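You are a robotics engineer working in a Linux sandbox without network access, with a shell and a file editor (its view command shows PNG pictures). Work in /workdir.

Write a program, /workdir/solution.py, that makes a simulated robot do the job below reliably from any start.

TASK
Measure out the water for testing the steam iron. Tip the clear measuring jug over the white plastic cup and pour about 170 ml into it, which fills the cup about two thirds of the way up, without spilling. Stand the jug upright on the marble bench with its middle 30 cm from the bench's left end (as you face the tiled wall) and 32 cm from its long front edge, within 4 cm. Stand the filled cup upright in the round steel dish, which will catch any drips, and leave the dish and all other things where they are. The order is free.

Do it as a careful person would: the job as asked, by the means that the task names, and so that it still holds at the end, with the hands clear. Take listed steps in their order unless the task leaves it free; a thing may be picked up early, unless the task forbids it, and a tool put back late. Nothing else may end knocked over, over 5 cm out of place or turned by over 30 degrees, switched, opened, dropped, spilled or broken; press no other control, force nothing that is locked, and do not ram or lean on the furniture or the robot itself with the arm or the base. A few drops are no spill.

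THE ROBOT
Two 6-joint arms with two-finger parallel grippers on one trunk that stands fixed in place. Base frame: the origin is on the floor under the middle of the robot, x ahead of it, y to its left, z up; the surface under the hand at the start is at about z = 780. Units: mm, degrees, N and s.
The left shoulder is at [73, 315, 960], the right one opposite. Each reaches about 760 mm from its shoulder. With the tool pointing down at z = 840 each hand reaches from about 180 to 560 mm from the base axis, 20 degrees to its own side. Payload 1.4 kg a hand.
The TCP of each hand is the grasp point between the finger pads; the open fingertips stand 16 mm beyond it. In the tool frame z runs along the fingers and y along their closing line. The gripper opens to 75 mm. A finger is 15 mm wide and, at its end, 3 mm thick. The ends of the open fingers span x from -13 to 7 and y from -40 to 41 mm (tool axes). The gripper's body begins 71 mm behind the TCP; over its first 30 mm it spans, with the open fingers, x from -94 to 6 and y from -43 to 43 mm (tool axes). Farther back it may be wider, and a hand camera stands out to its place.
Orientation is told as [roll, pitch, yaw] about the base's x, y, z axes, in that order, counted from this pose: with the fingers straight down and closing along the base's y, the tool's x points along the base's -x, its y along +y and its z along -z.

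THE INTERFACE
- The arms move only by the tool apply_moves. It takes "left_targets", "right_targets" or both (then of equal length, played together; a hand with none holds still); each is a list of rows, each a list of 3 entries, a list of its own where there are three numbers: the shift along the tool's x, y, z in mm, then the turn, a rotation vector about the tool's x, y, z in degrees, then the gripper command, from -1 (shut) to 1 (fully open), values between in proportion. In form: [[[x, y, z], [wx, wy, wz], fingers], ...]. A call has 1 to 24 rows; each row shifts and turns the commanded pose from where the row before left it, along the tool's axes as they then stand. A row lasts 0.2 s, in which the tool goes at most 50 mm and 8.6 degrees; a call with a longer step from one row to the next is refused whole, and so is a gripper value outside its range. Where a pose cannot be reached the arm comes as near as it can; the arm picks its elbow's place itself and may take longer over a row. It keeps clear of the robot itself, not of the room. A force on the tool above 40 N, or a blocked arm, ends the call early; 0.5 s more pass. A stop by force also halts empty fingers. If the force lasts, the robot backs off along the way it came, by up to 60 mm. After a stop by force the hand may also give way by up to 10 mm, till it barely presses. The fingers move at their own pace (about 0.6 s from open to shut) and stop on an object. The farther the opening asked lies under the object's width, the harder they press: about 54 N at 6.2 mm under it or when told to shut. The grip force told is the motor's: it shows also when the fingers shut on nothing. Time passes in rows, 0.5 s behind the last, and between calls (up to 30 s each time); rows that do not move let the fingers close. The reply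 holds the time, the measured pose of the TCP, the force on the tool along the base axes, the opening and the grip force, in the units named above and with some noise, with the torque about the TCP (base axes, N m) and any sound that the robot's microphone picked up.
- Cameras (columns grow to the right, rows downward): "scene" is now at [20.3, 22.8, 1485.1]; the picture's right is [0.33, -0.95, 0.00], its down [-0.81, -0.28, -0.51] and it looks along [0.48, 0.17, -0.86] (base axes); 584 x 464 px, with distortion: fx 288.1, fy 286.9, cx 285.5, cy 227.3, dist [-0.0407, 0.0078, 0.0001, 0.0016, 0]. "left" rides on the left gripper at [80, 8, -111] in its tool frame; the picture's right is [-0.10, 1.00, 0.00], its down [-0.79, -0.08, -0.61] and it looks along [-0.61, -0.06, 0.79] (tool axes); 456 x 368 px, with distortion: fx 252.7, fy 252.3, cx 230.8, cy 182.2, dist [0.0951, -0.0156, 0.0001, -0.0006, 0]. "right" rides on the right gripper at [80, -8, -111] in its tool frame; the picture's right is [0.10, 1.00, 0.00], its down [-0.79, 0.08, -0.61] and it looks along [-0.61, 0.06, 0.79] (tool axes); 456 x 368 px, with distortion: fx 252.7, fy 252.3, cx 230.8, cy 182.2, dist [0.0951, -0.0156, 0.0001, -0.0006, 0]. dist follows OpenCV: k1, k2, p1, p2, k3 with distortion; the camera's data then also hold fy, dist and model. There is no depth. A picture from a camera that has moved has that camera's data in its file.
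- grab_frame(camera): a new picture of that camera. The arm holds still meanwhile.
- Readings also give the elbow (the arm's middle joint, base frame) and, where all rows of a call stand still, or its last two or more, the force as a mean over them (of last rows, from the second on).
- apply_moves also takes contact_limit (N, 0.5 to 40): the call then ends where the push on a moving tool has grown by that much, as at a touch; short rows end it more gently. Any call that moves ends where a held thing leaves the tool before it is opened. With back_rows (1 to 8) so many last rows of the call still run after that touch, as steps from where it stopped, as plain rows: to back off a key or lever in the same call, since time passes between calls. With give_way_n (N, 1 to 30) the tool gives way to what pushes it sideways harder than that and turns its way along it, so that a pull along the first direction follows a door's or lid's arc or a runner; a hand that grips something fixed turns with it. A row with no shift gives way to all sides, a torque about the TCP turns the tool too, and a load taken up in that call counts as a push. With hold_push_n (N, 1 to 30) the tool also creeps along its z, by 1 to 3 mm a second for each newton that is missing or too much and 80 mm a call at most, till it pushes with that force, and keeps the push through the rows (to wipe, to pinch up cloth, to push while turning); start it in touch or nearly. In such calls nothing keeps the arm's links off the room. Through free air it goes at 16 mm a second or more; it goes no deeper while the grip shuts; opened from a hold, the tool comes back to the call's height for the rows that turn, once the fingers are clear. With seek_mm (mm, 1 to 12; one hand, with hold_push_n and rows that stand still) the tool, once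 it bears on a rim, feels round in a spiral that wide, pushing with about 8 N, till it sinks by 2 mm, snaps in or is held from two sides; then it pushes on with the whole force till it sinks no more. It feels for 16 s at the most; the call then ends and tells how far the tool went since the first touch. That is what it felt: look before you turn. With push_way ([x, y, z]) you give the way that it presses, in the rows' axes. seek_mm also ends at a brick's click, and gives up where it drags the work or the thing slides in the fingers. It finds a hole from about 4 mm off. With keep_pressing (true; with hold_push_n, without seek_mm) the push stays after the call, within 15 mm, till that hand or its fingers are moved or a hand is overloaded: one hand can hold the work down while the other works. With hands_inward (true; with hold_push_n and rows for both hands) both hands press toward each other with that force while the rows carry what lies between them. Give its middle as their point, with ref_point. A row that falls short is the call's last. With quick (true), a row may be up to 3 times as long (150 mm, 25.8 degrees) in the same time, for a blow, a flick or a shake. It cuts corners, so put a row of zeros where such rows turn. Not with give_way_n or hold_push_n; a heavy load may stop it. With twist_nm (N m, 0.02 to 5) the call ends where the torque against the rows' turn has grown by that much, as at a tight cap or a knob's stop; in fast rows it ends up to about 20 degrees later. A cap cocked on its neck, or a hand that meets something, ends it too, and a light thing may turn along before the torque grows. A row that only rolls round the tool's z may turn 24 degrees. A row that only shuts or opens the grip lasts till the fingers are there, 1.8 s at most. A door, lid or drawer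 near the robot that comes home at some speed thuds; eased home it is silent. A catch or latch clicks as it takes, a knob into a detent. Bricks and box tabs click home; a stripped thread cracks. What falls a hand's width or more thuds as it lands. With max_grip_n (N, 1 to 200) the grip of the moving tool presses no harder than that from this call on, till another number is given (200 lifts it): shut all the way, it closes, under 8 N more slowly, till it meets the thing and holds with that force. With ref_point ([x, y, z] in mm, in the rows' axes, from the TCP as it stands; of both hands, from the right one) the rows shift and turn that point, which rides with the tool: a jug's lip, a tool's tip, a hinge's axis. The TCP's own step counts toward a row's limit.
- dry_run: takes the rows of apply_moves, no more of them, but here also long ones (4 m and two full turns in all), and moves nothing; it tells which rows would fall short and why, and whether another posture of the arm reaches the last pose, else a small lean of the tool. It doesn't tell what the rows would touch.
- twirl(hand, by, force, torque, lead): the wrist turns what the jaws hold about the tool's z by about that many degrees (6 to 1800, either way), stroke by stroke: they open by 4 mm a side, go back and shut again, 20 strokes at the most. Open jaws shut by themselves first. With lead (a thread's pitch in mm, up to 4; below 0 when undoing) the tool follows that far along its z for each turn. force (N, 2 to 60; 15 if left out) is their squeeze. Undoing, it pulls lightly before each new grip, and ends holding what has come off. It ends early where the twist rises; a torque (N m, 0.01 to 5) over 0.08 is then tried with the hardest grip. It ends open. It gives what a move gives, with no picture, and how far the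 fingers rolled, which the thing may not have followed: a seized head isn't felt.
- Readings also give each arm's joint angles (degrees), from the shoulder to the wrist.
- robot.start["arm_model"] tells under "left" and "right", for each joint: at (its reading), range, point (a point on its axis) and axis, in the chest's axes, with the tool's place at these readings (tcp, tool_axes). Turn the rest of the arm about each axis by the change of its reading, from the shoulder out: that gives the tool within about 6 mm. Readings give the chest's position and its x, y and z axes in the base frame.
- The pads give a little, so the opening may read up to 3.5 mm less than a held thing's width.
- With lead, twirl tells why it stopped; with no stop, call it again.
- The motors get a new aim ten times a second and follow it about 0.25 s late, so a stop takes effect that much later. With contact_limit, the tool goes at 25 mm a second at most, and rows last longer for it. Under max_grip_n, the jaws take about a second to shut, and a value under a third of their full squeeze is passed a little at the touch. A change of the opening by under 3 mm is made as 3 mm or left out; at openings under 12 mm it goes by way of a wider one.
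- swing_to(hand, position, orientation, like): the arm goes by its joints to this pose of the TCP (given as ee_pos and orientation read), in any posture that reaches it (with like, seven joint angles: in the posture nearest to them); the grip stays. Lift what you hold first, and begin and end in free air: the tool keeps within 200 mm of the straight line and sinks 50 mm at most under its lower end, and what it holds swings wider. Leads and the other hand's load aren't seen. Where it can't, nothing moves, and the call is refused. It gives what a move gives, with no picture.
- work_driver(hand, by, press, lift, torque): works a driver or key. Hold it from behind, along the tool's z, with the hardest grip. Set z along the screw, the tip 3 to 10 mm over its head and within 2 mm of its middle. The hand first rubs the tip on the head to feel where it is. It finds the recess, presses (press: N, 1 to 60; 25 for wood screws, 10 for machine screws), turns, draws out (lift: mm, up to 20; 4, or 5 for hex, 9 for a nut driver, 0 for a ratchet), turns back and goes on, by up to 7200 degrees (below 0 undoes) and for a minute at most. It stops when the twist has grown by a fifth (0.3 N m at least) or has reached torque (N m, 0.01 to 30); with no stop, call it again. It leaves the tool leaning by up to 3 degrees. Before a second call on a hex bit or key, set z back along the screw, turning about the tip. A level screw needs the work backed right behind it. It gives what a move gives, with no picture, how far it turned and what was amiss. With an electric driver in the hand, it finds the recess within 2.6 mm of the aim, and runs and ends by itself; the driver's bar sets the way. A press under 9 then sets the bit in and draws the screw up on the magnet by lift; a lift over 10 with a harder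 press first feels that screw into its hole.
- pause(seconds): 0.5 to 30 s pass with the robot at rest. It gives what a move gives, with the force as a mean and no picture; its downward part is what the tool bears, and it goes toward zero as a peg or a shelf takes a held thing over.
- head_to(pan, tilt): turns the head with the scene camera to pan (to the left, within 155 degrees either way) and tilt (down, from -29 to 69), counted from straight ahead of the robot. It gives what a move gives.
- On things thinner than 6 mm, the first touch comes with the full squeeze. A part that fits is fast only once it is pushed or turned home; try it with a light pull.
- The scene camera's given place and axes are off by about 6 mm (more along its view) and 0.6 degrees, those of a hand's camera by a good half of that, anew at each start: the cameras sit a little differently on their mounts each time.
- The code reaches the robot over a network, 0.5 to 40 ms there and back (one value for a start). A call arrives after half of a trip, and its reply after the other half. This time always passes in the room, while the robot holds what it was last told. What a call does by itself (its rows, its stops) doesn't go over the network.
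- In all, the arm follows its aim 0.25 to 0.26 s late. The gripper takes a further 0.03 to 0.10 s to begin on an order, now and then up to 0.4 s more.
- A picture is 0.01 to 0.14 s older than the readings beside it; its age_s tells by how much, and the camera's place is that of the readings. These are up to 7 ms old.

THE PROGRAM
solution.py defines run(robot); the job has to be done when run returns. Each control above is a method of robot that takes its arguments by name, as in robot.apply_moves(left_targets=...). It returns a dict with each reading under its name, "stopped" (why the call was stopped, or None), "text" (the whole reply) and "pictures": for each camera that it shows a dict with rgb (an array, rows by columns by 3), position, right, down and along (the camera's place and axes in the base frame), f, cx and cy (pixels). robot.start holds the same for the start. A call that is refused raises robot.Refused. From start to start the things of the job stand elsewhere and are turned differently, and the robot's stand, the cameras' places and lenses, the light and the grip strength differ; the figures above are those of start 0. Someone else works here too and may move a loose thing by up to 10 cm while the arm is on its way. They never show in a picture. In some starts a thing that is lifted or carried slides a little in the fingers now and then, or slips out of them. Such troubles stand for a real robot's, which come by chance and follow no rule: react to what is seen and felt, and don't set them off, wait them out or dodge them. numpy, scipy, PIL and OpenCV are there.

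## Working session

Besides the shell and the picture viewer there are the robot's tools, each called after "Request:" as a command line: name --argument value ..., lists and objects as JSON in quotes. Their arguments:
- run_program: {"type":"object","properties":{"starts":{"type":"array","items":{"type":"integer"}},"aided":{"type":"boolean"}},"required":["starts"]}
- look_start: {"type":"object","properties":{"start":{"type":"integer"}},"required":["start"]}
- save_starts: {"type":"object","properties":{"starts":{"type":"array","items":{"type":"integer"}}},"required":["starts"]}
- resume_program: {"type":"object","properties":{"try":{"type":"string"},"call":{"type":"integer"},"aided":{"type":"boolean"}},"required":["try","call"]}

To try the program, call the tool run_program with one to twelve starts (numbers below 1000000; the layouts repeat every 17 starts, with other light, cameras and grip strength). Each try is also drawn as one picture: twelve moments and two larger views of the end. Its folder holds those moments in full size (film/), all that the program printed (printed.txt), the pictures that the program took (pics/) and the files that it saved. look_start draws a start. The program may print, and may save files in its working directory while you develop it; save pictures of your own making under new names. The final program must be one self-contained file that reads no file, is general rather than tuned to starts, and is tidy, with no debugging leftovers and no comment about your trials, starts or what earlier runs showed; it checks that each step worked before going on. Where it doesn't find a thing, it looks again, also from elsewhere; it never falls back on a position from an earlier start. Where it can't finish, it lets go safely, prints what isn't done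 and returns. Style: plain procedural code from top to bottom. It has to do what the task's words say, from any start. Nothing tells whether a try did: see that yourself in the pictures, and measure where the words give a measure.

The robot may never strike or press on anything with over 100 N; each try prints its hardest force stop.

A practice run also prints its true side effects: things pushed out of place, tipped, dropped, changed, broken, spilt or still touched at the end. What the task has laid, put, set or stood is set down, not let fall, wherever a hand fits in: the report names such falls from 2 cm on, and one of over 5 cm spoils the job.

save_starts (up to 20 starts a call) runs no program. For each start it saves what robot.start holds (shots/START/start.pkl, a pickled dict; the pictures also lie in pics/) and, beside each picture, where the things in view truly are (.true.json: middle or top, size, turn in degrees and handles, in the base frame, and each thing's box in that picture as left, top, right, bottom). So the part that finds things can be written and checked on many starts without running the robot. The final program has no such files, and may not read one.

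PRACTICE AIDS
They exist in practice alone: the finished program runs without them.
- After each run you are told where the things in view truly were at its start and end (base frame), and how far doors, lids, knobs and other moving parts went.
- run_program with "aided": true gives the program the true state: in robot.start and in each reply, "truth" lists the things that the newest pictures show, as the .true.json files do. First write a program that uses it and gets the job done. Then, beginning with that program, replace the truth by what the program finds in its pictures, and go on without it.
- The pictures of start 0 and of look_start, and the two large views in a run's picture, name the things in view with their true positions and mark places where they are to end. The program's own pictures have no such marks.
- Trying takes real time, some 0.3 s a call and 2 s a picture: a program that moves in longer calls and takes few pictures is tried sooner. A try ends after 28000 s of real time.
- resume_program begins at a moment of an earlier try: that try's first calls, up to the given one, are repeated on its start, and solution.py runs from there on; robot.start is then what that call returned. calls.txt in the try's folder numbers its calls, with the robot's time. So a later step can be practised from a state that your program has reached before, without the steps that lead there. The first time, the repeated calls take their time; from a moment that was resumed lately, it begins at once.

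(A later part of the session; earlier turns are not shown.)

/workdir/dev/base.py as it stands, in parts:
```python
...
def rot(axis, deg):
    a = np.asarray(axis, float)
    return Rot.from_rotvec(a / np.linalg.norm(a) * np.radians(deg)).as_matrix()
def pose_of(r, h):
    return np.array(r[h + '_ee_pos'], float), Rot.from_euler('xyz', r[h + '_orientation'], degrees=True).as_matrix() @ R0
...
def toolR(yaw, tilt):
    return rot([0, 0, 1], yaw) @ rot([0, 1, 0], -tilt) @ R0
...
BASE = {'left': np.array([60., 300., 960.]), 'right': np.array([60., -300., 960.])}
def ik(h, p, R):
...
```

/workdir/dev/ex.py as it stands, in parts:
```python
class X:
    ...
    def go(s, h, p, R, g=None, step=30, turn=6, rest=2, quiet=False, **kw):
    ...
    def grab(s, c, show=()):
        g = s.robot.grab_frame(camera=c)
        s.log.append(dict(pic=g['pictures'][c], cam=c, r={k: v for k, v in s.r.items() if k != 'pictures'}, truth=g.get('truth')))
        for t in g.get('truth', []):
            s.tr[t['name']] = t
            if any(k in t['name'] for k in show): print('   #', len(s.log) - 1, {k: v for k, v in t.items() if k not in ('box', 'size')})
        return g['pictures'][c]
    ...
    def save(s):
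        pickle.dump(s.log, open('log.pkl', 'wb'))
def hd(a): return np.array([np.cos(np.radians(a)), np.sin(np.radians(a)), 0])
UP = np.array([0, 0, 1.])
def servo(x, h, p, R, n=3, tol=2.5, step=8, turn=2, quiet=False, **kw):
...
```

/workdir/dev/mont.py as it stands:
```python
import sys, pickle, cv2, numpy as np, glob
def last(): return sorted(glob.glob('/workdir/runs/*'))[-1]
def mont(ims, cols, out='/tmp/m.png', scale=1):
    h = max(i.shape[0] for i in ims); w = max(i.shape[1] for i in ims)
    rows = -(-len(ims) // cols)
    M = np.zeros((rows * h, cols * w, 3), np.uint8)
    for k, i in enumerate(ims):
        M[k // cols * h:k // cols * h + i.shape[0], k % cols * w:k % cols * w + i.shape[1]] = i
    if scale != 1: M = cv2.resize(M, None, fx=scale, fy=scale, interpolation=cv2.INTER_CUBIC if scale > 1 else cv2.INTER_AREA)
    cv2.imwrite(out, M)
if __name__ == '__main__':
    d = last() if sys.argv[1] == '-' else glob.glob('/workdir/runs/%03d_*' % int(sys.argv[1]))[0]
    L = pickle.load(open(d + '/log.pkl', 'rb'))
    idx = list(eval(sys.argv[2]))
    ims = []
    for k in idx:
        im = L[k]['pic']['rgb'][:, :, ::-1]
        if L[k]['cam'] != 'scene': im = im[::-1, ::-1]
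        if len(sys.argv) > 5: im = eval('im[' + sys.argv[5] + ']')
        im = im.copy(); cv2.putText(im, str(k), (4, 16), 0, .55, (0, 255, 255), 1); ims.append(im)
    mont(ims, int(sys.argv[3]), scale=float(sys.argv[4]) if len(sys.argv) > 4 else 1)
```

```bash
cd /workdir/dev
cat > e6.py <<'EOF'
def wrap(a): return (a + 180) % 360 - 180
def run(robot):
    x = X(robot)
    for h in ('left', 'right'):
        p, R = x.cmd[h]
        x.go(h, p + [0, 0, 100], R, quiet=True)
    J = x.tr['measuring jug']; H = np.array(J['handles'][0]); head = J['yaw'] + 180
    d = H - BASE['left']; az = np.degrees(np.arctan2(d[1], d[0]))
    s = 1 if wrap(head - az) > 0 else -1
    t = head - 90 * s
    R = toolR(t, 70)
    G = H + UP * (852 - 860) - hd(head) * 4
    g = 34 / 37.5 - 1
    x.go('left', G - hd(t) * 100 + UP * 150, toolR(t, 30), quiet=True); x.grab('left')
    x.go('left', G - hd(t) * 100 + UP * 80, toolR(t, 45), quiet=True); x.grab('left')
    x.go('left', G - hd(t) * 80, R, quiet=True); x.grab('left')
    x.go('left', G - hd(t) * 50, R, g, quiet=True)
    servo(x, 'left', G - hd(t) * 40, R); x.grab('left')
    servo(x, 'left', G, R, n=2, step=4); x.grab('left', ['jug'])
    c0 = x.cmd['left']
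    x.go('left', *x.cmd['left'], -1, rest=5); x.grab('left', ['jug'])
    servo(x, 'left', G + UP * 45, R, n=4, step=4); x.grab('left', ['jug'])
    x.r = robot.pause(seconds=4); x.grab('left', ['jug'])
    T = rot(np.cross(UP, hd(head)), 30)
    servo(x, 'left', G + UP * 110, T @ R, n=3, step=4); x.grab('left', ['jug']); x.grab('scene')
    servo(x, 'left', G + UP * 45, R, n=3, step=4); x.grab('left', ['jug'])
    x.go('left', c0[0] + UP * 8, c0[1], step=4); x.grab('left', ['jug'])
    x.go('left', *x.cmd['left'], g, rest=4); x.grab('left', ['jug'])
    x.save()
EOF
cat base.py ex.py e6.py > ../solution.py
cat > pr.sh <<'EOF'
for d in $(ls -d /workdir/runs/* | tail -${1:-1}); do echo $d; sed "s/'name': 'measuring jug', //" $d/printed.txt | cut -c1-${2:-200}; done
EOF
```

```text
(no output)
```

Request:
run_program --starts '[5,8]' --aided true

```text
start 5: the program ran to its end; ended at 58 s after 36 calls; force stops 0; side effects: none; picture: runs/008_start5/film.png
truly, at the start (base frame, mm): measuring jug middle [535.0, 290.0, 852.0], turned -82.0 degrees; plastic cup middle [482.0, 39.0, 830.0], turned 11.0 degrees; marble bench top top [710.0, 110.0, 780.0], turned -90.0 degrees; screw dish top [393.0, -173.0, 794.0], turned -89.0 degrees; steel parts dish middle [393.0, -173.0, 801.0], turned -89.0 degrees
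truly, at the end (base frame, mm): measuring jug middle [533.0, 282.0, 852.0], turned -82.0 degrees; plastic cup middle [482.0, 39.0, 830.0], turned 11.0 degrees; marble bench top top [710.0, 110.0, 780.0], turned -90.0 degrees; screw dish top [393.0, -173.0, 794.0], turned -89.0 degrees; steel parts dish middle [393.0, -173.0, 801.0], turned -89.0 degrees; large fibre router front antenna middle [914.0, -29.0, 838.0], turned to 4.4 degrees (shut 4.0, open 95.0)
truly, parts that move: large fibre router front antenna turns from 4 (shut) to 95 (open) degrees: 4.4 at the start, 4.4 to 4.4 on the way, 4.4 at the end
13.4 left at [506.  200.6 851.7] err [-0.9  0.1 -0.3] [-0.1  0.2  0.1] bias [ 1.3  0.5 -2.8] [0.5 0.5 0.1] w 34.1 F [-3.1, 1.3, 2.9] m 37 
16.6 left at [546.7 205.  853.1] err [ 0.1 -1.   1.1] [-0.2  0.1  0.2] bias [ 1.1  1.5 -3.9] [ 0.7  0.4 -0.1] w 34.1 F [-3.4, 0.2, 1.5] m 41 
   # 4 {'name': 'measuring jug', 'centre': [535.0, 290.0, 852.0], 'yaw': -82.0, 'tilt': 0, 'foot_top_z': [780.0, 925.0], 'handles': [[546.0, 210.0, 860.0]]}
18.9 left at [546.9 208.3 852.9] err [-0.9  1.8  3.7] [ 1.  -0.1 -0.1] w 9.7 59.7 F [-5.4, 1.2, 3.7] [0.23, 0.12, 0.13] m 41 
   # 5 {'name': 'measuring jug', 'centre': [535.0, 287.0, 853.0], 'yaw': -82.0, 'tilt': 0, 'foot_top_z': [780.0, 925.0], 'handles': [[547.0, 208.0, 860.0]]}
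29.3 left at [549.4 205.3 895.9] err [ 2.8 -0.7 -1.1] [-0.1  0.1 -0.1] bias [22.6  3.5 70.9] [  1.  -12.    1.9] w 9.6 F [0.6, 0.5, -10.9] m 43 
   # 6 {'name': 'measuring jug', 'centre': [540.0, 285.0, 886.0], 'yaw': -84.0, 'tilt': 4, 'foot_top_z': [808.0, 965.0], 'handles': [[549.0, 206.0, 899.0]]}
   # 7 {'name': 'measuring jug', 'centre': [540.0, 285.0, 887.0], 'yaw': -84.0, 'tilt': 4, 'foot_top_z': [808.0, 966.0], 'handles': [[549.0, 206.0, 900.0]]}
41.3 left at [546.7 207.  960.3] err [ 0.1  1.  -1.7] [-0.8  0.4  0.1] bias [17.   1.2 78.1] [ -0.2 -14.3   0.3] w 9.6 F [4.6, -1.5, -8.8] m 46 
   # 8 {'name': 'measuring jug', 'centre': [537.0, 273.0, 910.0], 'yaw': -83.0, 'tilt': 35, 'foot_top_z': [800.0, 1019.0], 'handles': [[545.0, 211.0, 961.0]]}
48.9 left at [548.8 205.3 901. ] err [ 2.2 -0.7  4. ] [ 0.4 -0.9  0. ] bias [21.4  1.9 54.3] [ 0.9 -9.9  2.1] w 9.6 F [-3.5, 2.5, -6.8] m 43 
   # 10 {'name': 'measuring jug', 'centre': [539.0, 286.0, 893.0], 'yaw': -84.0, 'tilt': 4, 'foot_top_z': [813.0, 972.0], 'handles': [[548.0, 207.0, 905.0]]}
55.6 left at [544.4 204.6 856.1] err [-3.4 -1.9 -1.1] [ 0.3  0.8 -0.7] w 9.5 58.5 F [-1.6, -1.2, 2.9] [0.24, 0.15, 0.15] m 43 
   # 11 {'name': 'measuring jug', 'centre': [533.0, 283.0, 854.0], 'yaw': -82.0, 'tilt': 1, 'foot_top_z': [779.0, 928.0], 'handles': [[545.0, 204.0, 863.0]]}
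58.2 left at [543.1 202.6 855. ] err [-4.7 -3.9 -2.2] [ 0.9  1.3 -1.2] w 33.5 0.1 F [0.4, 0.8, 0.7] [0.01, -0.02, -0.02] m 43 
   # 12 {'name': 'measuring jug', 'centre': [533.0, 282.0, 852.0], 'yaw': -82.0, 'tilt': 0, 'foot_top_z': [780.0, 925.0], 'handles': [[545.0, 202.0, 860.0]]}

start 8: the program ran to its end; ended at 70 s after 37 calls; force stops 0; side effects: none; picture: runs/008_start8/film.png
truly, at the start (base frame, mm): measuring jug middle [527.0, 253.0, 852.0], turned 99.0 degrees; plastic cup middle [451.0, -69.0, 830.0], turned -98.0 degrees; marble bench top top [810.0, 10.0, 780.0], turned -90.0 degrees; screw dish top [444.0, -238.0, 794.0], turned -10.0 degrees; steel parts dish middle [444.0, -238.0, 801.0], turned -10.0 degrees
truly, at the end (base frame, mm): measuring jug middle [500.0, 262.0, 852.0], turned 95.0 degrees; plastic cup middle [451.0, -69.0, 830.0], turned -98.0 degrees; marble bench top top [810.0, 10.0, 780.0], turned -90.0 degrees; screw dish top [444.0, -238.0, 794.0], turned -10.0 degrees; steel parts dish middle [444.0, -238.0, 801.0], turned -10.0 degrees
11.6 left at [475.2 330.6 852.5] err [ 0.3 -0.1  0.5] [0.  0.1 0.2] bias [ 0.8  0.  -3.9] [-0.1  0.6 -0.2] w 33.5 F [-2.6, -0.4, 2.1] m 24 
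14.5 left at [513.8 336.6 851.4] err [-0.6 -0.4 -0.6] [-0.3  0.2 -0.1] bias [ 1.3  0.4 -3.3] [ 0.2  0.4 -0.1] w 33.5 F [-3.7, -0.9, 0.8] m 32 
   # 4 {'name': 'measuring jug', 'centre': [527.0, 254.0, 852.0], 'yaw': 98.0, 'tilt': 0, 'foot_top_z': [780.0, 925.0], 'handles': [[515.0, 333.0, 860.0]]}
16.4 left at [514.  334.6 851.3] err [-1.1 -2.4  3.2] [-0.4 -0.5 -0.3] w 9.5 56.0 F [-3.8, 0.2, 1.3] [-0.06, -0.1, -0.04] m 32 
   # 5 {'name': 'measuring jug', 'centre': [527.0, 255.0, 852.0], 'yaw': 98.0, 'tilt': 0, 'foot_top_z': [780.0, 925.0], 'handles': [[516.0, 335.0, 860.0]]}
28.6 left at [506.1 340.4 864.4] err [ -8.3   3.4 -32.6] [1.1 5.5 1.1] bias [ 54.4 -12.1 125. ] [ -5.9 -25.6  -1.3] w 9.5 F [-5.6, 0.7, -4.3] m 29 
   # 6 {'name': 'measuring jug', 'centre': [523.0, 264.0, 858.0], 'yaw': 101.0, 'tilt': 7, 'foot_top_z': [775.0, 942.0], 'handles': [[508.0, 342.0, 871.0]]}
   # 7 {'name': 'measuring jug', 'centre': [523.0, 264.0, 858.0], 'yaw': 101.0, 'tilt': 7, 'foot_top_z': [775.0, 942.0], 'handles': [[508.0, 342.0, 871.0]]}
45.1 left at [515.6 337.6 975.2] err [ 1.2  0.6 13.2] [ 4.  -0.8  1.4] bias [  5.7   0.6 142.6] [ -7.4 -30.5   0.6] w 9.5 F [5.2, 0.3, -8.4] m 36 
   # 8 {'name': 'measuring jug', 'centre': [532.0, 270.0, 922.0], 'yaw': 101.0, 'tilt': 36, 'foot_top_z': [810.0, 1033.0], 'handles': [[520.0, 329.0, 975.0]]}
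57.0 left at [519.7 336.4 855.2] err [  5.3  -0.6 -41.8] [-3.9  5.6 -2.7] bias [ 61.9 -11.2 214.1] [ -9.3 -40.3  -2.3] w 9.7 F [-4.9, -0.8, -3.9] m 20 
   # 10 {'name': 'measuring jug', 'centre': [531.0, 259.0, 857.0], 'yaw': 98.0, 'tilt': 6, 'foot_top_z': [776.0, 937.0], 'handles': [[521.0, 338.0, 862.0]]}
68.2 left at [484.7 339.2 854.9] err [-30.4   2.2  -1.2] [-0.6  2.  -2.2] w 9.7 55.6 F [-0.3, 0.2, 0.4] [-0.09, -0.37, -0.14] m 34 stopped in row 24 (left hand): the arm was blocked; the commanded pose is now the measured one
   # 11 {'name': 'measuring jug', 'centre': [500.0, 260.0, 855.0], 'yaw': 100.0, 'tilt': 2, 'foot_top_z': [778.0, 931.0], 'handles': [[487.0, 339.0, 864.0]]}
69.9 left at [484.5 340.4 854. ] err [-30.6   3.4  -2.1] [-0.5  2.2 -2.1] w 33.6 0.1 F [-0.5, 0.3, 1.0] [-0.02, -0.09, -0.04] m 34 
   # 12 {'name': 'measuring jug', 'centre': [500.0, 262.0, 852.0], 'yaw': 95.0, 'tilt': 0, 'foot_top_z': [780.0, 925.0], 'handles': [[493.0, 342.0, 860.0]]}
```

```bash
cd /workdir/dev; python3 -c "
from mont import *
ims=[]
for d in sorted(glob.glob('/workdir/runs/008*')):
    L=pickle.load(open(d+'/log.pkl','rb'))
    ims+=[L[k]['pic']['rgb'][::-1,::-1,::-1] for k in (0,2,3,4,5,6)]
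mont(ims,4)
"
```

```text
(no output)
```

View /tmp/m.png

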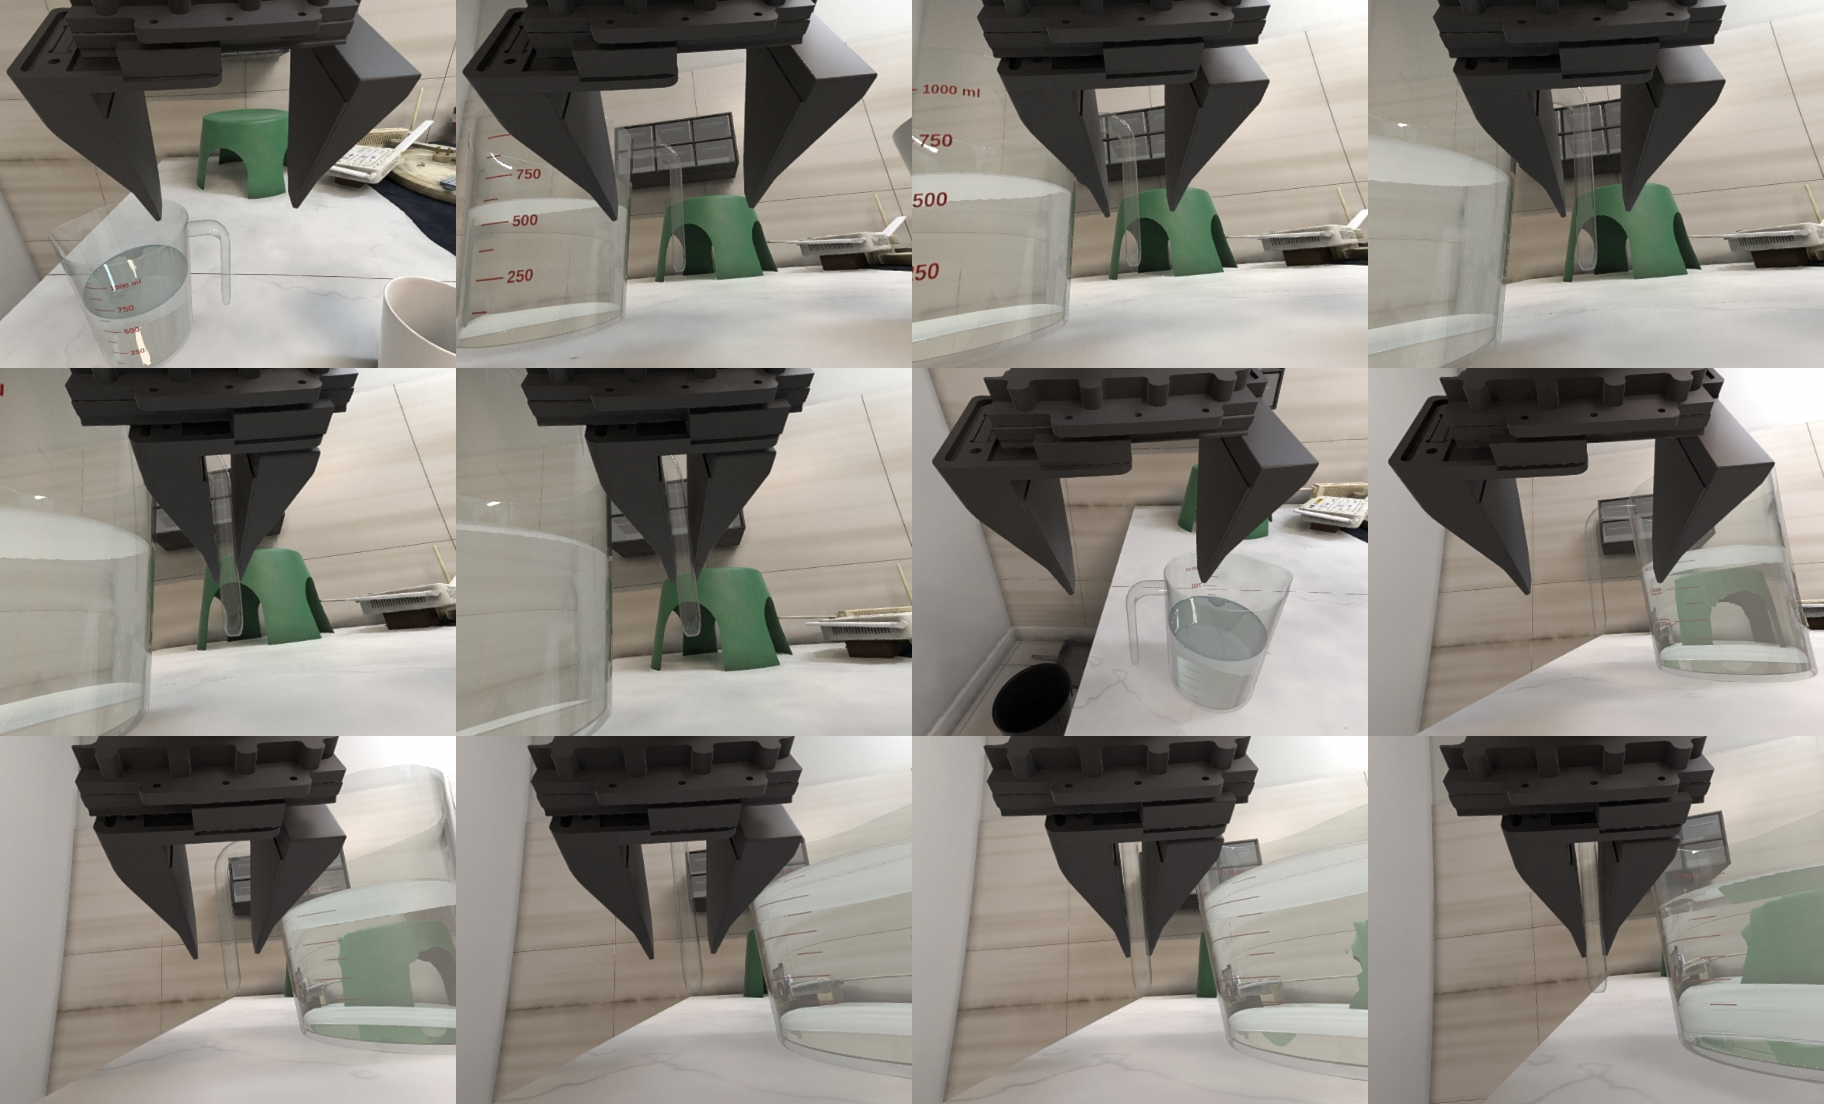

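```bash
cd /workdir/dev; cat > e7.py <<'EOF'
def wrap(a): return (a + 180) % 360 - 180
def run(robot):
    x = X(robot)
    for h in ('left', 'right'):
        p, R = x.cmd[h]
        x.go(h, p + [0, 0, 100], R, quiet=True)
    J = x.tr['measuring jug']; H = np.array(J['handles'][0]); head = J['yaw'] + 180
    d = H - BASE['left']; az = np.degrees(np.arctan2(d[1], d[0]))
    s = 1 if wrap(head - az) > 0 else -1
    t = head - 90 * s
    R = toolR(t, 70)
    G = H + UP * (852 - 860) - hd(head) * 2
    g = 38 / 37.5 - 1
    x.go('left', G - hd(t) * 100 + UP * 150, toolR(t, 30), quiet=True)
    x.go('left', G - hd(t) * 80, R, quiet=True)
    x.go('left', G - hd(t) * 50, R, g, quiet=True)
    servo(x, 'left', G - hd(t) * 40, R)
    servo(x, 'left', G, R, n=2, step=4)
    x.go('left', *x.cmd['left'], -1, rest=5)
    known = set(k for k in x.r)
    def extra():
        e = {k: v for k, v in x.r.items() if k not in known}
        if e: print('     ', e)
    for i in range(8):
        p, Q = x.cmd['left']
        x.go('left', p + UP * 15, Q, step=4); extra()
    x.r = robot.pause(seconds=2); print(x.r['left_ee_pos'])
    for i in range(2):
        x.go('left', *x.cmd['left']); extra()
    for i in range(3):
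        p, Q = x.cmd['left']
        x.go('left', p + hd(t) * 20, Q, step=4); extra()
    for i in range(3):
        p, Q = x.cmd['left']
        x.go('left', p, rot(np.cross(UP, hd(t)), -3) @ Q, step=4); extra()
    for i in range(4):
        p, Q = x.cmd['left']
        x.go('left', p - UP * 15, Q, step=4); extra()
    print(x.r['text'])
EOF
cat base.py ex.py e7.py > ../solution.py
```

```text
(no output)
```

Request:
run_program --starts '[8]' --aided true

```text
start 8: the program ran to its end; ended at 51 s after 29 calls; force stops 0; side effects: water jug is still touched; something was spilt; picture: runs/009_start8/film.png
truly, at the start (base frame, mm): measuring jug middle [527.0, 253.0, 852.0], turned 99.0 degrees; plastic cup middle [451.0, -69.0, 830.0], turned -98.0 degrees; marble bench top top [810.0, 10.0, 780.0], turned -90.0 degrees; screw dish top [444.0, -238.0, 794.0], turned -10.0 degrees; steel parts dish middle [444.0, -238.0, 801.0], turned -10.0 degrees
truly, at the end (base frame, mm): measuring jug middle [552.0, 273.0, 857.0], turned 99.0 degrees; plastic cup middle [451.0, -69.0, 830.0], turned -98.0 degrees; marble bench top top [810.0, 10.0, 780.0], turned -90.0 degrees; screw dish top [444.0, -238.0, 794.0], turned -10.0 degrees; steel parts dish middle [444.0, -238.0, 801.0], turned -10.0 degrees
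 
36.0 left at [503.7 343.  913.8] err [-32.5   4.6 -55.7] [ 2.8 11.9  0.4] w 9.7 56.5 F [-4.2, -0.5, -8.4] [0.67, -0.03, 0.04] m 48 
38.1 left at [523.6 347.2 912.5] err [-32.4   5.7 -57. ] [ 2.8 12.   0.7] w 9.7 56.4 F [-5.8, -1.9, -8.4] [0.68, -0.08, 0.12] m 52 
40.2 left at [542.9 349.6 911. ] err [-32.8   5.  -58.5] [ 2.8 12.1  0.7] w 9.7 56.3 F [-4.5, -1.0, -7.0] [0.68, -0.05, 0.12] m 57 
41.4 left at [545.8 349.9 912.7] err [-29.9   5.3 -56.8] [ 3.  12.5  0.6] w 9.7 56.5 F [-1.7, -0.6, -5.1] [0.66, 0.05, 0.07] m 54 
42.5 left at [547.2 349.8 910.7] err [-28.5   5.2 -58.8] [ 2.6 13.   0.8] w 9.7 56.2 F [-0.4, -1.1, -4.4] [0.69, 0.1, 0.06] m 52 
44.1 left at [527.7 353.7 878.6] err [-48.    9.1 -90.9] [ 4.5 20.8  1. ] w 9.7 55.9 F [0.6, 0.1, -3.1] [0.42, 0.09, 0.03] m 48 stopped in row 3 (left hand): the arm was blocked; the commanded pose is now the measured one
      {'stops so far': 1, 'stopped in row 3 (left hand)': 'the arm was blocked; the commanded pose is now the measured one'}
45.8 left at [530.3 352.8 876.3] err [-45.4   8.2 -78.2] [ 4.3 18.2  0.7] w 9.7 56.1 F [0.4, -0.5, 0.3] [0.23, 0.04, -0.02] m 45 
      {'stops so far': 1}
47.5 left at [533.6 352.  872.6] err [-42.1   7.4 -66.9] [ 3.6 15.7  0.5] w 9.7 55.4 F [-0.1, -1.2, 2.1] [0.12, 0.02, -0.11] m 41 
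      {'stops so far': 1}
49.3 left at [536.5 351.2 868.4] err [-39.2   6.6 -56.1] [ 2.9 13.6  0.4] w 9.7 56.2 F [-1.5, 0.2, 2.6] [-0.12, -0.03, -0.12] m 38 
      {'stops so far': 1}
51.0 left at [536.9 350.9 862.2] err [-38.8   6.3 -47.3] [ 2.1 11.6  0.6] w 9.7 55.8 F [-0.4, 0.5, 3.8] [-0.17, -0.08, -0.06] m 34 
      {'stops so far': 1}
clock: 51.0
left_ee_pos: [536.9, 350.9, 862.2]
left_orientation: [10.9, -67.0, -1.0]
left_contact_force: [-0.4, 0.5, 3.8]
left_mean force: [0.11, 0.16, 3.7]
left_torque: [-0.17, -0.08, -0.06]
left_width: 9.7
left_gripper_force: 55.8
left_joint angles: [-3.7, 24.4, 0.0, 133.8, -45.5, 96.5, -1.9]
left_elbow: [188.7, 307.9, 1200.1]
right_ee_pos: [397.6, -303.2, 981.4]
right_orientation: [-0.5, 0.1, 0.0]
right_contact_force: [0.4, -0.1, -0.4]
right_mean force: [0.2, 0.05, -0.02]
right_torque: [-0.02, -0.03, -0.02]
right_width: 75.0
right_gripper_force: 0.0
right_joint angles: [-0.2, 24.8, 0.0, 74.0, 81.3, 90.5, -0.3]
right_elbow: [191.2, -301.0, 1200.0]
left joints allow a turn about the tool's z of: [110.0, -120.0]
chest position: [0.1, -0.1, 959.9]
chest axes: [[1.0, 0.0, 0.0], [0.0, 1.0, 0.0], [0.0, 0.0, 1.0]]
head pan, tilt: [5.5, 54.2]
stops so far: 1
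```

```bash
cd /workdir/dev; sh pr.sh 1 260 | head -32
```

```text
/workdir/runs/009_start8
10.3 left at [474.  329.2 849.9] err [-1.2  0.5 -2.1] [-0.   0.2  0. ] bias [ 1.8  0.3 -2.5] [ 0.2  0.5 -0.2] w 37.9 F [-2.6, 0.0, 0.4] m 24 
13.5 left at [514.4 336.2 852.6] err [-0.3  1.2  0.6] [-0.   0.1  0.3] bias [ 2.1 -1.  -3.1] [ 0.3  0.5 -0.5] w 37.9 F [-4.9, -0.9, 3.1] m 32 
15.4 left at [515.  335.1 852.9] err [-1.5 -0.1  3.4] [-0.2 -0.4 -0.2] w 9.7 56.1 F [-5.6, -0.2, 1.4] [-0.12, -0.12, -0.07] m 32 
17.1 left at [513.8 335.3 855.6] err [-2.7  0.1 -8.9] [-0.   0.8 -0.1] w 9.7 56.5 F [2.3, -0.5, -5.2] [0.1, -0.45, 0.14] m 34 
18.8 left at [506.9 336.3 859.6] err [ -9.6   1.1 -19.9] [0.4 3.4 0. ] w 9.7 55.7 F [1.3, 0.3, -6.7] [0.18, -0.36, 0.11] m 35 
20.5 left at [501.  336.7 863.4] err [-15.5   1.5 -31.1] [ 0.9  5.6 -0.1] w 9.5 55.2 F [0.6, -0.3, -7.9] [0.29, -0.3, 0.06] m 36 
22.3 left at [494.3 336.9 868.3] err [-22.2   1.7 -41.2] [ 1.2  8.  -0. ] w 9.7 55.8 F [0.4, 0.0, -8.4] [0.37, -0.23, 0.02] m 37 
24.0 left at [488.1 338.3 872.4] err [-28.4   3.1 -52.1] [ 1.8 10.5 -0.1] w 9.7 55.5 F [-0.4, 0.0, -9.3] [0.48, -0.14, 0.0] m 38 
25.7 left at [481.5 340.  877. ] err [-35.    4.8 -62.5] [ 2.4 12.9  0.1] w 9.7 56.2 F [1.0, -0.5, -12.4] [0.59, -0.11, 0.0] m 40 
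27.4 left at [482.7 340.2 890.6] err [-33.8   5.  -63.9] [ 2.5 13.   0.1] w 9.7 56.3 F [0.2, 1.2, -11.2] [0.6, -0.06, 0.04] m 41 
29.1 left at [484.2 341.  904.6] err [-32.3   5.8 -64.9] [ 2.6 13.   0.2] w 9.7 55.9 F [0.7, -0.9, -10.0] [0.63, -0.02, 0.07] m 43 
[484.4, 341.0, 904.9]
32.8 left at [484.4 341.  905.1] err [-32.1   5.8 -64.4] [ 2.6 13.   0.2] w 9.7 55.5 F [-0.5, 0.3, -10.7] [0.67, -0.05, 0.03] m 43 
33.9 left at [484.3 340.8 905. ] err [-32.2   5.6 -64.5] [ 2.6 13.   0.3] w 9.7 56.5 F [-0.2, -0.1, -11.1] [0.67, -0.07, 0.03] m 43 
36.0 left at [503.7 343.  913.8] err [-32.5   4.6 -55.7] [ 2.8 11.9  0.4] w 9.7 56.5 F [-4.2, -0.5, -8.4] [0.67, -0.03, 0.04] m 48 
38.1 left at [523.6 347.2 912.5] err [-32.4   5.7 -57. ] [ 2.8 12.   0.7] w 9.7 56.4 F [-5.8, -1.9, -8.4] [0.68, -0.08, 0.12] m 52 
40.2 left at [542.9 349.6 911. ] err [-32.8   5.  -58.5] [ 2.8 12.1  0.7] w 9.7 56.3 F [-4.5, -1.0, -7.0] [0.68, -0.05, 0.12] m 57 
41.4 left at [545.8 349.9 912.7] err [-29.9   5.3 -56.8] [ 3.  12.5  0.6] w 9.7 56.5 F [-1.7, -0.6, -5.1] [0.66, 0.05, 0.07] m 54 
42.5 left at [547.2 349.8 910.7] err [-28.5   5.2 -58.8] [ 2.6 13.   0.8] w 9.7 56.2 F [-0.4, -1.1, -4.4] [0.69, 0.1, 0.06] m 52 
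44.1 left at [527.7 353.7 878.6] err [-48.    9.1 -90.9] [ 4.5 20.8  1. ] w 9.7 55.9 F [0.6, 0.1, -3.1] [0.42, 0.09, 0.03] m 48 stopped in row 3 (left hand): the arm was blocked; the commanded pose is now the measured one
      {'stops so far': 1, 'stopped in row 3 (left hand)': 'the arm was blocked; the commanded pose is now the measured one'}
45.8 left at [530.3 352.8 876.3] err [-45.4   8.2 -78.2] [ 4.3 18.2  0.7] w 9.7 56.1 F [0.4, -0.5, 0.3] [0.23, 0.04, -0.02] m 45 
      {'stops so far': 1}
47.5 left at [533.6 352.  872.6] err [-42.1   7.4 -66.9] [ 3.6 15.7  0.5] w 9.7 55.4 F [-0.1, -1.2, 2.1] [0.12, 0.02, -0.11] m 41 
      {'stops so far': 1}
49.3 left at [536.5 351.2 868.4] err [-39.2   6.6 -56.1] [ 2.9 13.6  0.4] w 9.7 56.2 F [-1.5, 0.2, 2.6] [-0.12, -0.03, -0.12] m 38 
      {'stops so far': 1}
51.0 left at [536.9 350.9 862.2] err [-38.8   6.3 -47.3] [ 2.1 11.6  0.6] w 9.7 55.8 F [-0.4, 0.5, 3.8] [-0.17, -0.08, -0.06] m 34 
      {'stops so far': 1}
clock: 51.0
left_ee_pos: [536.9, 350.9, 862.2]
```

```bash
cd /workdir/dev
cat > e8.py <<'EOF'
def run(robot):
    x = X(robot)
    for h in ('left', 'right'):
        p, R = x.cmd[h]
        x.go(h, p + [0, 0, 100], R, quiet=True)
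    h = 'right'
    def rep(tag):
        q, Q = pose_of(x.r, h); p, R = x.cmd[h]
        dq = ik(h, p, R)[0] - ik(h, q, Q)[0]
        return '%s pos %.1f rot %.1f dq %s F %s %s' % (tag, np.linalg.norm(p - q), np.degrees(Rot.from_matrix(R @ Q.T).magnitude()), dq, x.r[h + '_contact_force'], (x.r['stopped'] or '')[:60])
    for th, yaw, P, dz, drot in ((50, 0, [470, -420], 4, 0), (35, 0, [470, -420], 4, 0), (50, 0, [470, -420], 0, 1), (45, 50, [470, -420], 4, 0), (50, 0, [470, -420], 2, -1)):
        R = toolR(yaw, th)
        x.go(h, P + [900], R, -1, quiet=True)
        x.go(h, P + [790], R, -1, quiet=True)
        out = []
        if drot: x.go(h, P + [755], R, -1, step=5, quiet=True)
        for i in range(36):
            p, Q = x.cmd[h]
            x.go(h, p - UP * dz, rot(np.cross(UP, hd(yaw)), drot) @ Q, quiet=True)
            out.append(rep(str(i)))
            if x.r['stopped'] or abs(x.r[h + '_contact_force'][2]) > 32: break
        print(th, yaw, dz, drot); print('\n'.join(out[-3:]))
        if x.r['stopped']: x.cmd[h] = pose_of(x.r, h)
        x.go(h, P + [900], R, -1, quiet=True)
        x.go(h, P + [900], R, -1)
EOF
cat base.py ex.py e8.py > ../solution.py
```

```text
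(no output)
```

Request:
run_program --starts '[8]' --aided true

```text
start 8: the program ran to its end; ended at 174 s after 143 calls; force stops 10, the hardest at 44 N; side effects: none; picture: runs/010_start8/film.png
truly, at the start (base frame, mm): measuring jug middle [527.0, 253.0, 852.0], turned 99.0 degrees; plastic cup middle [451.0, -69.0, 830.0], turned -98.0 degrees; marble bench top top [810.0, 10.0, 780.0], turned -90.0 degrees; screw dish top [444.0, -238.0, 794.0], turned -10.0 degrees; steel parts dish middle [444.0, -238.0, 801.0], turned -10.0 degrees
truly, at the end (base frame, mm): measuring jug middle [527.0, 253.0, 852.0], turned 99.0 degrees; plastic cup middle [451.0, -69.0, 830.0], turned -98.0 degrees; marble bench top top [810.0, 10.0, 780.0], turned -90.0 degrees; screw dish top [444.0, -238.0, 794.0], turned -10.0 degrees; steel parts dish middle [444.0, -238.0, 801.0], turned -10.0 degrees
50 0 4 0
6 pos 35.3 rot 2.5 dq [ 0.7  6.3  0.  -4.2 -1.8 -0.3] F [-17.6, 2.2, 22.8] 
7 pos 38.7 rot 2.8 dq [ 0.8  7.  -0.1 -4.7 -2.2 -0.5] F [-22.4, 3.6, 27.9] 
8 pos 45.4 rot 3.5 dq [ 1.2  8.4 -0.2 -5.8 -3.1 -1. ] F [-1.0, -0.2, 1.9] stopped in row 2 (right hand): the force on the tool passed 
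20.4 right at [ 467.5 -417.9  890. ] err [ -2.5   2.1 -10. ] [-0.3  0.9 -0.3] w 0.0 0.1 F [-0.2, -0.2, -1.4] [0.01, -0.05, 0.01] m 49 
35 0 4 0
10 pos 49.3 rot 1.3 dq [ 0.4  8.2  1.  -8.1 -0.7 -0.4] F [-17.2, 3.3, 31.0] 
11 pos 49.9 rot 1.1 dq [ 0.4  8.4  1.1 -8.9 -0.8 -0.4] F [-18.7, 2.4, 30.9] 
12 pos 61.1 rot 1.3 dq [  0.5  10.2   1.6 -11.5  -1.1  -0.5] F [-0.3, -1.2, 4.4] stopped in row 2 (right hand): the force on the tool passed 
40.7 right at [ 467.9 -419.9  885.8] err [ -2.1   0.1 -14.2] [ 0.2  0.3 -0.2] w 0.0 0.0 F [0.2, -0.2, -2.1] [-0.02, -0.02, 0.03] m 66 
50 0 0 1
33 pos 44.1 rot 3.5 dq [ 0.8  6.4 -0.2 -3.  -1.5  0.8] F [-3.9, 0.6, 0.7] 
34 pos 45.1 rot 3.7 dq [ 0.7  6.6 -0.4 -2.8 -1.5  0.9] F [-4.5, 1.4, 0.6] 
35 pos 44.5 rot 3.6 dq [ 0.6  6.5 -0.4 -2.9 -1.5  0.9] F [-4.8, 0.8, -0.3] 
89.6 right at [ 470.1 -423.5  938.5] err [ 0.1 -3.5 38.5] [-0.1 -2.2  0.7] w 0.0 0.0 F [4.5, -0.9, 0.5] [0.0, 0.08, 0.01] m 49 
45 50 4 0
25 pos 105.7 rot 9.6 dq [  3.6  13.6   0.6 -12.7  -9.2  -1.4] F [-20.2, -3.2, 28.7] 
26 pos 109.2 rot 10.0 dq [  3.8  14.    0.6 -13.4  -9.7  -1.3] F [-20.7, -3.7, 31.1] 
27 pos 117.6 rot 12.2 dq [  3.8  14.9   0.9 -16.7 -11.2  -2.7] F [1.2, -1.6, 2.8] stopped in row 3 (right hand): the force on the tool passed 
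128.1 right at [ 469.1 -420.8  883.7] err [ -0.9  -0.8 -16.3] [-1.6 -0.7  0.1] w 0.0 0.0 F [0.8, -0.3, -1.8] [0.04, -0.05, 0.0] m 40 
50 0 2 -1
30 pos 104.4 rot 4.3 dq [  1.   25.8  -6.6 -18.7  -2.1   4. ] F [-19.4, 6.2, 31.2] 
31 pos 106.3 rot 4.1 dq [  0.9  27.3  -7.5 -20.4  -2.    4.3] F [-18.7, 6.9, 30.8] 
32 pos 111.1 rot 4.1 dq [  0.9  29.7  -8.7 -22.6  -2.4   4.4] F [-1.1, 0.6, -1.8] stopped in row 2 (right hand): the force on the tool passed 
174.1 right at [ 468.7 -420.1  890.2] err [-1.3 -0.1 -9.8] [ 0.1  0.5 -0.6] w 0.0 0.0 F [0.3, -0.1, -2.1] [0.05, -0.04, 0.0] m 49
```

```bash
cd /workdir/dev; sh pr.sh 1 200 | head -14
```

```text
/workdir/runs/010_start8
50 0 4 0
6 pos 35.3 rot 2.5 dq [ 0.7  6.3  0.  -4.2 -1.8 -0.3] F [-17.6, 2.2, 22.8] 
7 pos 38.7 rot 2.8 dq [ 0.8  7.  -0.1 -4.7 -2.2 -0.5] F [-22.4, 3.6, 27.9] 
8 pos 45.4 rot 3.5 dq [ 1.2  8.4 -0.2 -5.8 -3.1 -1. ] F [-1.0, -0.2, 1.9] stopped in row 2 (right hand): the force on the tool passed 
20.4 right at [ 467.5 -417.9  890. ] err [ -2.5   2.1 -10. ] [-0.3  0.9 -0.3] w 0.0 0.1 F [-0.2, -0.2, -1.4] [0.01, -0.05, 0.01] m 49 
35 0 4 0
10 pos 49.3 rot 1.3 dq [ 0.4  8.2  1.  -8.1 -0.7 -0.4] F [-17.2, 3.3, 31.0] 
11 pos 49.9 rot 1.1 dq [ 0.4  8.4  1.1 -8.9 -0.8 -0.4] F [-18.7, 2.4, 30.9] 
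12 pos 61.1 rot 1.3 dq [  0.5  10.2   1.6 -11.5  -1.1  -0.5] F [-0.3, -1.2, 4.4] stopped in row 2 (right hand): the force on the tool passed 
40.7 right at [ 467.9 -419.9  885.8] err [ -2.1   0.1 -14.2] [ 0.2  0.3 -0.2] w 0.0 0.0 F [0.2, -0.2, -2.1] [-0.02, -0.02, 0.03] m 66 
50 0 0 1
33 pos 44.1 rot 3.5 dq [ 0.8  6.4 -0.2 -3.  -1.5  0.8] F [-3.9, 0.6, 0.7] 
34 pos 45.1 rot 3.7 dq [ 0.7  6.6 -0.4 -2.8 -1.5  0.9] F [-4.5, 1.4, 0.6] 
```

```bash
cd /workdir/dev; cat >> ex.py <<'EOF'
def wrap(a): return (a + 180) % 360 - 180
def side_grasp(x, th=70, gz=852, dep=0):
    for h in ('left', 'right'):
        p, R = x.cmd[h]
        x.go(h, p + [0, 0, 100], R, quiet=True)
    J = x.tr['measuring jug']; H = np.array(J['handles'][0]); head = J['yaw'] + 180
    d = H - BASE['left']; az = np.degrees(np.arctan2(d[1], d[0]))
    s = 1 if wrap(head - az) > 0 else -1
    t = head - 90 * s
    R = toolR(t, th)
    G = H + UP * (gz - 860) - hd(head) * 2 + hd(t) * dep
    g = 38 / 37.5 - 1
    x.go('left', G - hd(t) * 100 + UP * 150, toolR(t, 30), quiet=True)
    x.go('left', G - hd(t) * 80, R, quiet=True)
    x.go('left', G - hd(t) * 50, R, g, quiet=True)
    servo(x, 'left', G - hd(t) * 40, R, quiet=True)
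    servo(x, 'left', G, R, n=2, step=4, quiet=True)
    x.go('left', *x.cmd['left'], -1, rest=5)
    return G, R, t, head
EOF
cat > e9.py <<'EOF'
def run(robot):
    x = X(robot); h = 'left'
    G, R, t, head = side_grasp(x)
    def rep(tag):
        q, Q = pose_of(x.r, h); p, R = x.cmd[h]
        dq = ik(h, p, R)[0] - ik(h, q, Q)[0]
        return '%s z %.0f pos %.1f rot %.1f dq %s F %s T %s %s' % (tag, q[2], np.linalg.norm(p - q), np.degrees(Rot.from_matrix(R @ Q.T).magnitude()), dq, x.r[h + '_contact_force'], x.r[h + '_torque'], (x.r['stopped'] or '')[:50])
    ax = np.cross(UP, hd(t))
    for name, dp, dr, n, rest in (('lift', UP * 4 + hd(t) * 1, rot(ax, -0.6), 26, 2), ('lift0', UP * 4 + hd(t) * 1, rot(ax, -0.6), 26, 0), ('liftfast', UP * 20 + hd(t) * 5, rot(ax, -3), 5, 2), ('yaw', UP * 0, rot(UP, 2), 10, 2)):
        out = []
        for i in range(n):
            p, Q = x.cmd[h]
            x.go(h, p + dp, dr @ Q, quiet=True, rest=rest)
            out.append(rep(str(i)))
            if x.r['stopped']: break
        print(name); print('\n'.join(out[-6:]))
        if x.r['stopped']:
            x.r = robot.pause(seconds=1)
            print('after', x.r['left_ee_pos'], x.r['left_orientation'])
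            x.cmd[h] = pose_of(x.r, h)
        if name != 'liftfast':
            x.go(h, G, R, step=4)
EOF
cat base.py ex.py e9.py > ../solution.py
```

```text
(no output)
```

Request:
run_program --starts '[8]' --aided true

```text
start 8: the program ran to its end; ended at 98 s after 81 calls; force stops 0; side effects: water jug is still touched; picture: runs/011_start8/film.png
truly, at the start (base frame, mm): measuring jug middle [527.0, 253.0, 852.0], turned 99.0 degrees; plastic cup middle [451.0, -69.0, 830.0], turned -98.0 degrees; marble bench top top [810.0, 10.0, 780.0], turned -90.0 degrees; screw dish top [444.0, -238.0, 794.0], turned -10.0 degrees; steel parts dish middle [444.0, -238.0, 801.0], turned -10.0 degrees
truly, at the end (base frame, mm): measuring jug middle [533.0, 266.0, 855.0], turned 101.0 degrees; plastic cup middle [451.0, -69.0, 830.0], turned -98.0 degrees; marble bench top top [810.0, 10.0, 780.0], turned -90.0 degrees; screw dish top [444.0, -238.0, 794.0], turned -10.0 degrees; steel parts dish middle [444.0, -238.0, 801.0], turned -10.0 degrees
0.63, -0.03, 0.02] 
24 z 874 pos 80.9 rot 15.2 dq [ 0.2 -3.4 -2.3 -8.8 -1.1 -3.1] F [0.8, 0.0, -10.1] T [0.67, 0.04, 0.01] 
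25 z 876 pos 82.6 rot 15.5 dq [ 0.2 -3.4 -2.3 -9.2 -1.1 -3.1] F [0.8, -0.5, -11.2] T [0.64, -0.02, 0.01] 
51.3 left at [511.1 342.2 852.2] err [-3.6  7.2  0.2] [0.2 0.1 1.2] w 9.7 55.7 F [-4.8, 2.0, 3.5] [-0.17, -0.17, -0.19] m 32 
lift0
20 z 870 pos 71.4 rot 13.3 dq [-0.3 -3.3 -1.7 -7.8 -0.4 -2.6] F [2.3, 0.2, -11.9] T [0.53, -0.14, 0.01] 
21 z 870 pos 75.2 rot 14.0 dq [-0.2 -3.4 -1.8 -8.2 -0.6 -2.5] F [2.6, 1.4, -10.7] T [0.56, 0.03, 0.01] 
22 z 872 pos 77.2 rot 14.5 dq [-0.3 -3.3 -2.  -8.6 -0.6 -3. ] F [2.5, -0.8, -11.7] T [0.61, -0.06, 0.06] 
23 z 875 pos 78.6 rot 14.8 dq [-0.3 -3.2 -2.1 -8.9 -0.5 -2.9] F [3.2, -0.2, -10.8] T [0.66, 0.01, 0.06] 
24 z 877 pos 81.2 rot 15.3 dq [-0.1 -3.3 -2.3 -8.9 -1.  -3.3] F [0.8, 0.3, -9.5] T [0.72, 0.12, -0.06] 
25 z 868 pos 96.6 rot 18.7 dq [ -0.2  -3.5  -2.6 -11.6  -1.6  -4. ] F [0.0, 0.6, -1.5] T [-0.03, 0.09, -0.06] stopped in row 1 (left hand): the arm was blocked;
after [502.4, 346.4, 867.5] [16.1, -67.2, -6.0]
74.2 left at [511.6 338.3 853.1] err [-3.1  3.3  1.1] [-0.1 -0.1  0.8] w 9.5 56.5 F [-5.2, 2.3, 1.8] [-0.06, -0.01, -0.1] m 32 
liftfast
0 z 855 pos 18.6 rot 2.8 dq [-0.3 -1.5 -0.5 -0.7 -0.2  0.3] F [1.7, 0.8, -7.0] T [0.18, -0.19, 0.17] 
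1 z 862 pos 32.6 rot 5.7 dq [-0.  -1.9 -0.6 -3.  -0.2 -0.8] F [4.4, 1.4, -6.9] T [0.28, 0.07, 0.09] 
2 z 868 pos 47.7 rot 8.6 dq [ 0.1 -2.8 -1.  -4.3 -0.4 -1.9] F [3.8, -0.5, -11.3] T [0.53, -0.11, -0.02] 
3 z 877 pos 59.1 rot 11.0 dq [-0.  -2.8 -1.6 -6.  -0.2 -2.6] F [3.3, 1.1, -11.6] T [0.66, -0.09, -0.04] 
4 z 888 pos 68.4 rot 12.5 dq [-0.  -2.8 -2.3 -6.8 -0.7 -2.5] F [0.5, -0.8, -10.9] T [0.66, 0.0, 0.05] 
yaw
4 z 895 pos 62.9 rot 13.2 dq [-0.  -1.7 -2.6 -7.1  0.  -3.5] F [-2.6, 1.0, -7.8] T [0.74, 0.07, -0.03] 
5 z 897 pos 60.7 rot 13.4 dq [-0.2 -1.4 -2.6 -7.5  0.6 -3.7] F [-2.2, 1.0, -7.1] T [0.72, 0.12, -0.01] 
6 z 898 pos 59.4 rot 13.4 dq [-0.2 -1.1 -2.6 -7.8  1.  -3.4] F [-3.5, 1.1, -6.8] T [0.66, 0.15, -0.01] 
7 z 900 pos 57.6 rot 13.5 dq [-0.1 -1.1 -2.4 -7.9  0.7 -3.5] F [-3.2, 1.0, -5.8] T [0.62, 0.18, -0.02] 
8 z 898 pos 60.0 rot 13.9 dq [-0.1 -1.3 -2.8 -7.5  1.1 -3.6] F [-4.3, 1.4, -5.9] T [0.65, 0.23, -0.05] 
9 z 900 pos 58.4 rot 13.8 dq [-0.1 -0.9 -3.  -7.5  1.1 -3.6] F [-3.6, 1.3, -6.3] T [0.63, 0.24, -0.05] 
97.7 left at [516.4 342.1 858.5] err [1.7 7.1 6.5] [ 0.6 -1.1  2. ] w 9.7 55.9 F [-1.1, 0.9, 1.0] [0.05, -0.01, 0.18] m 32
```

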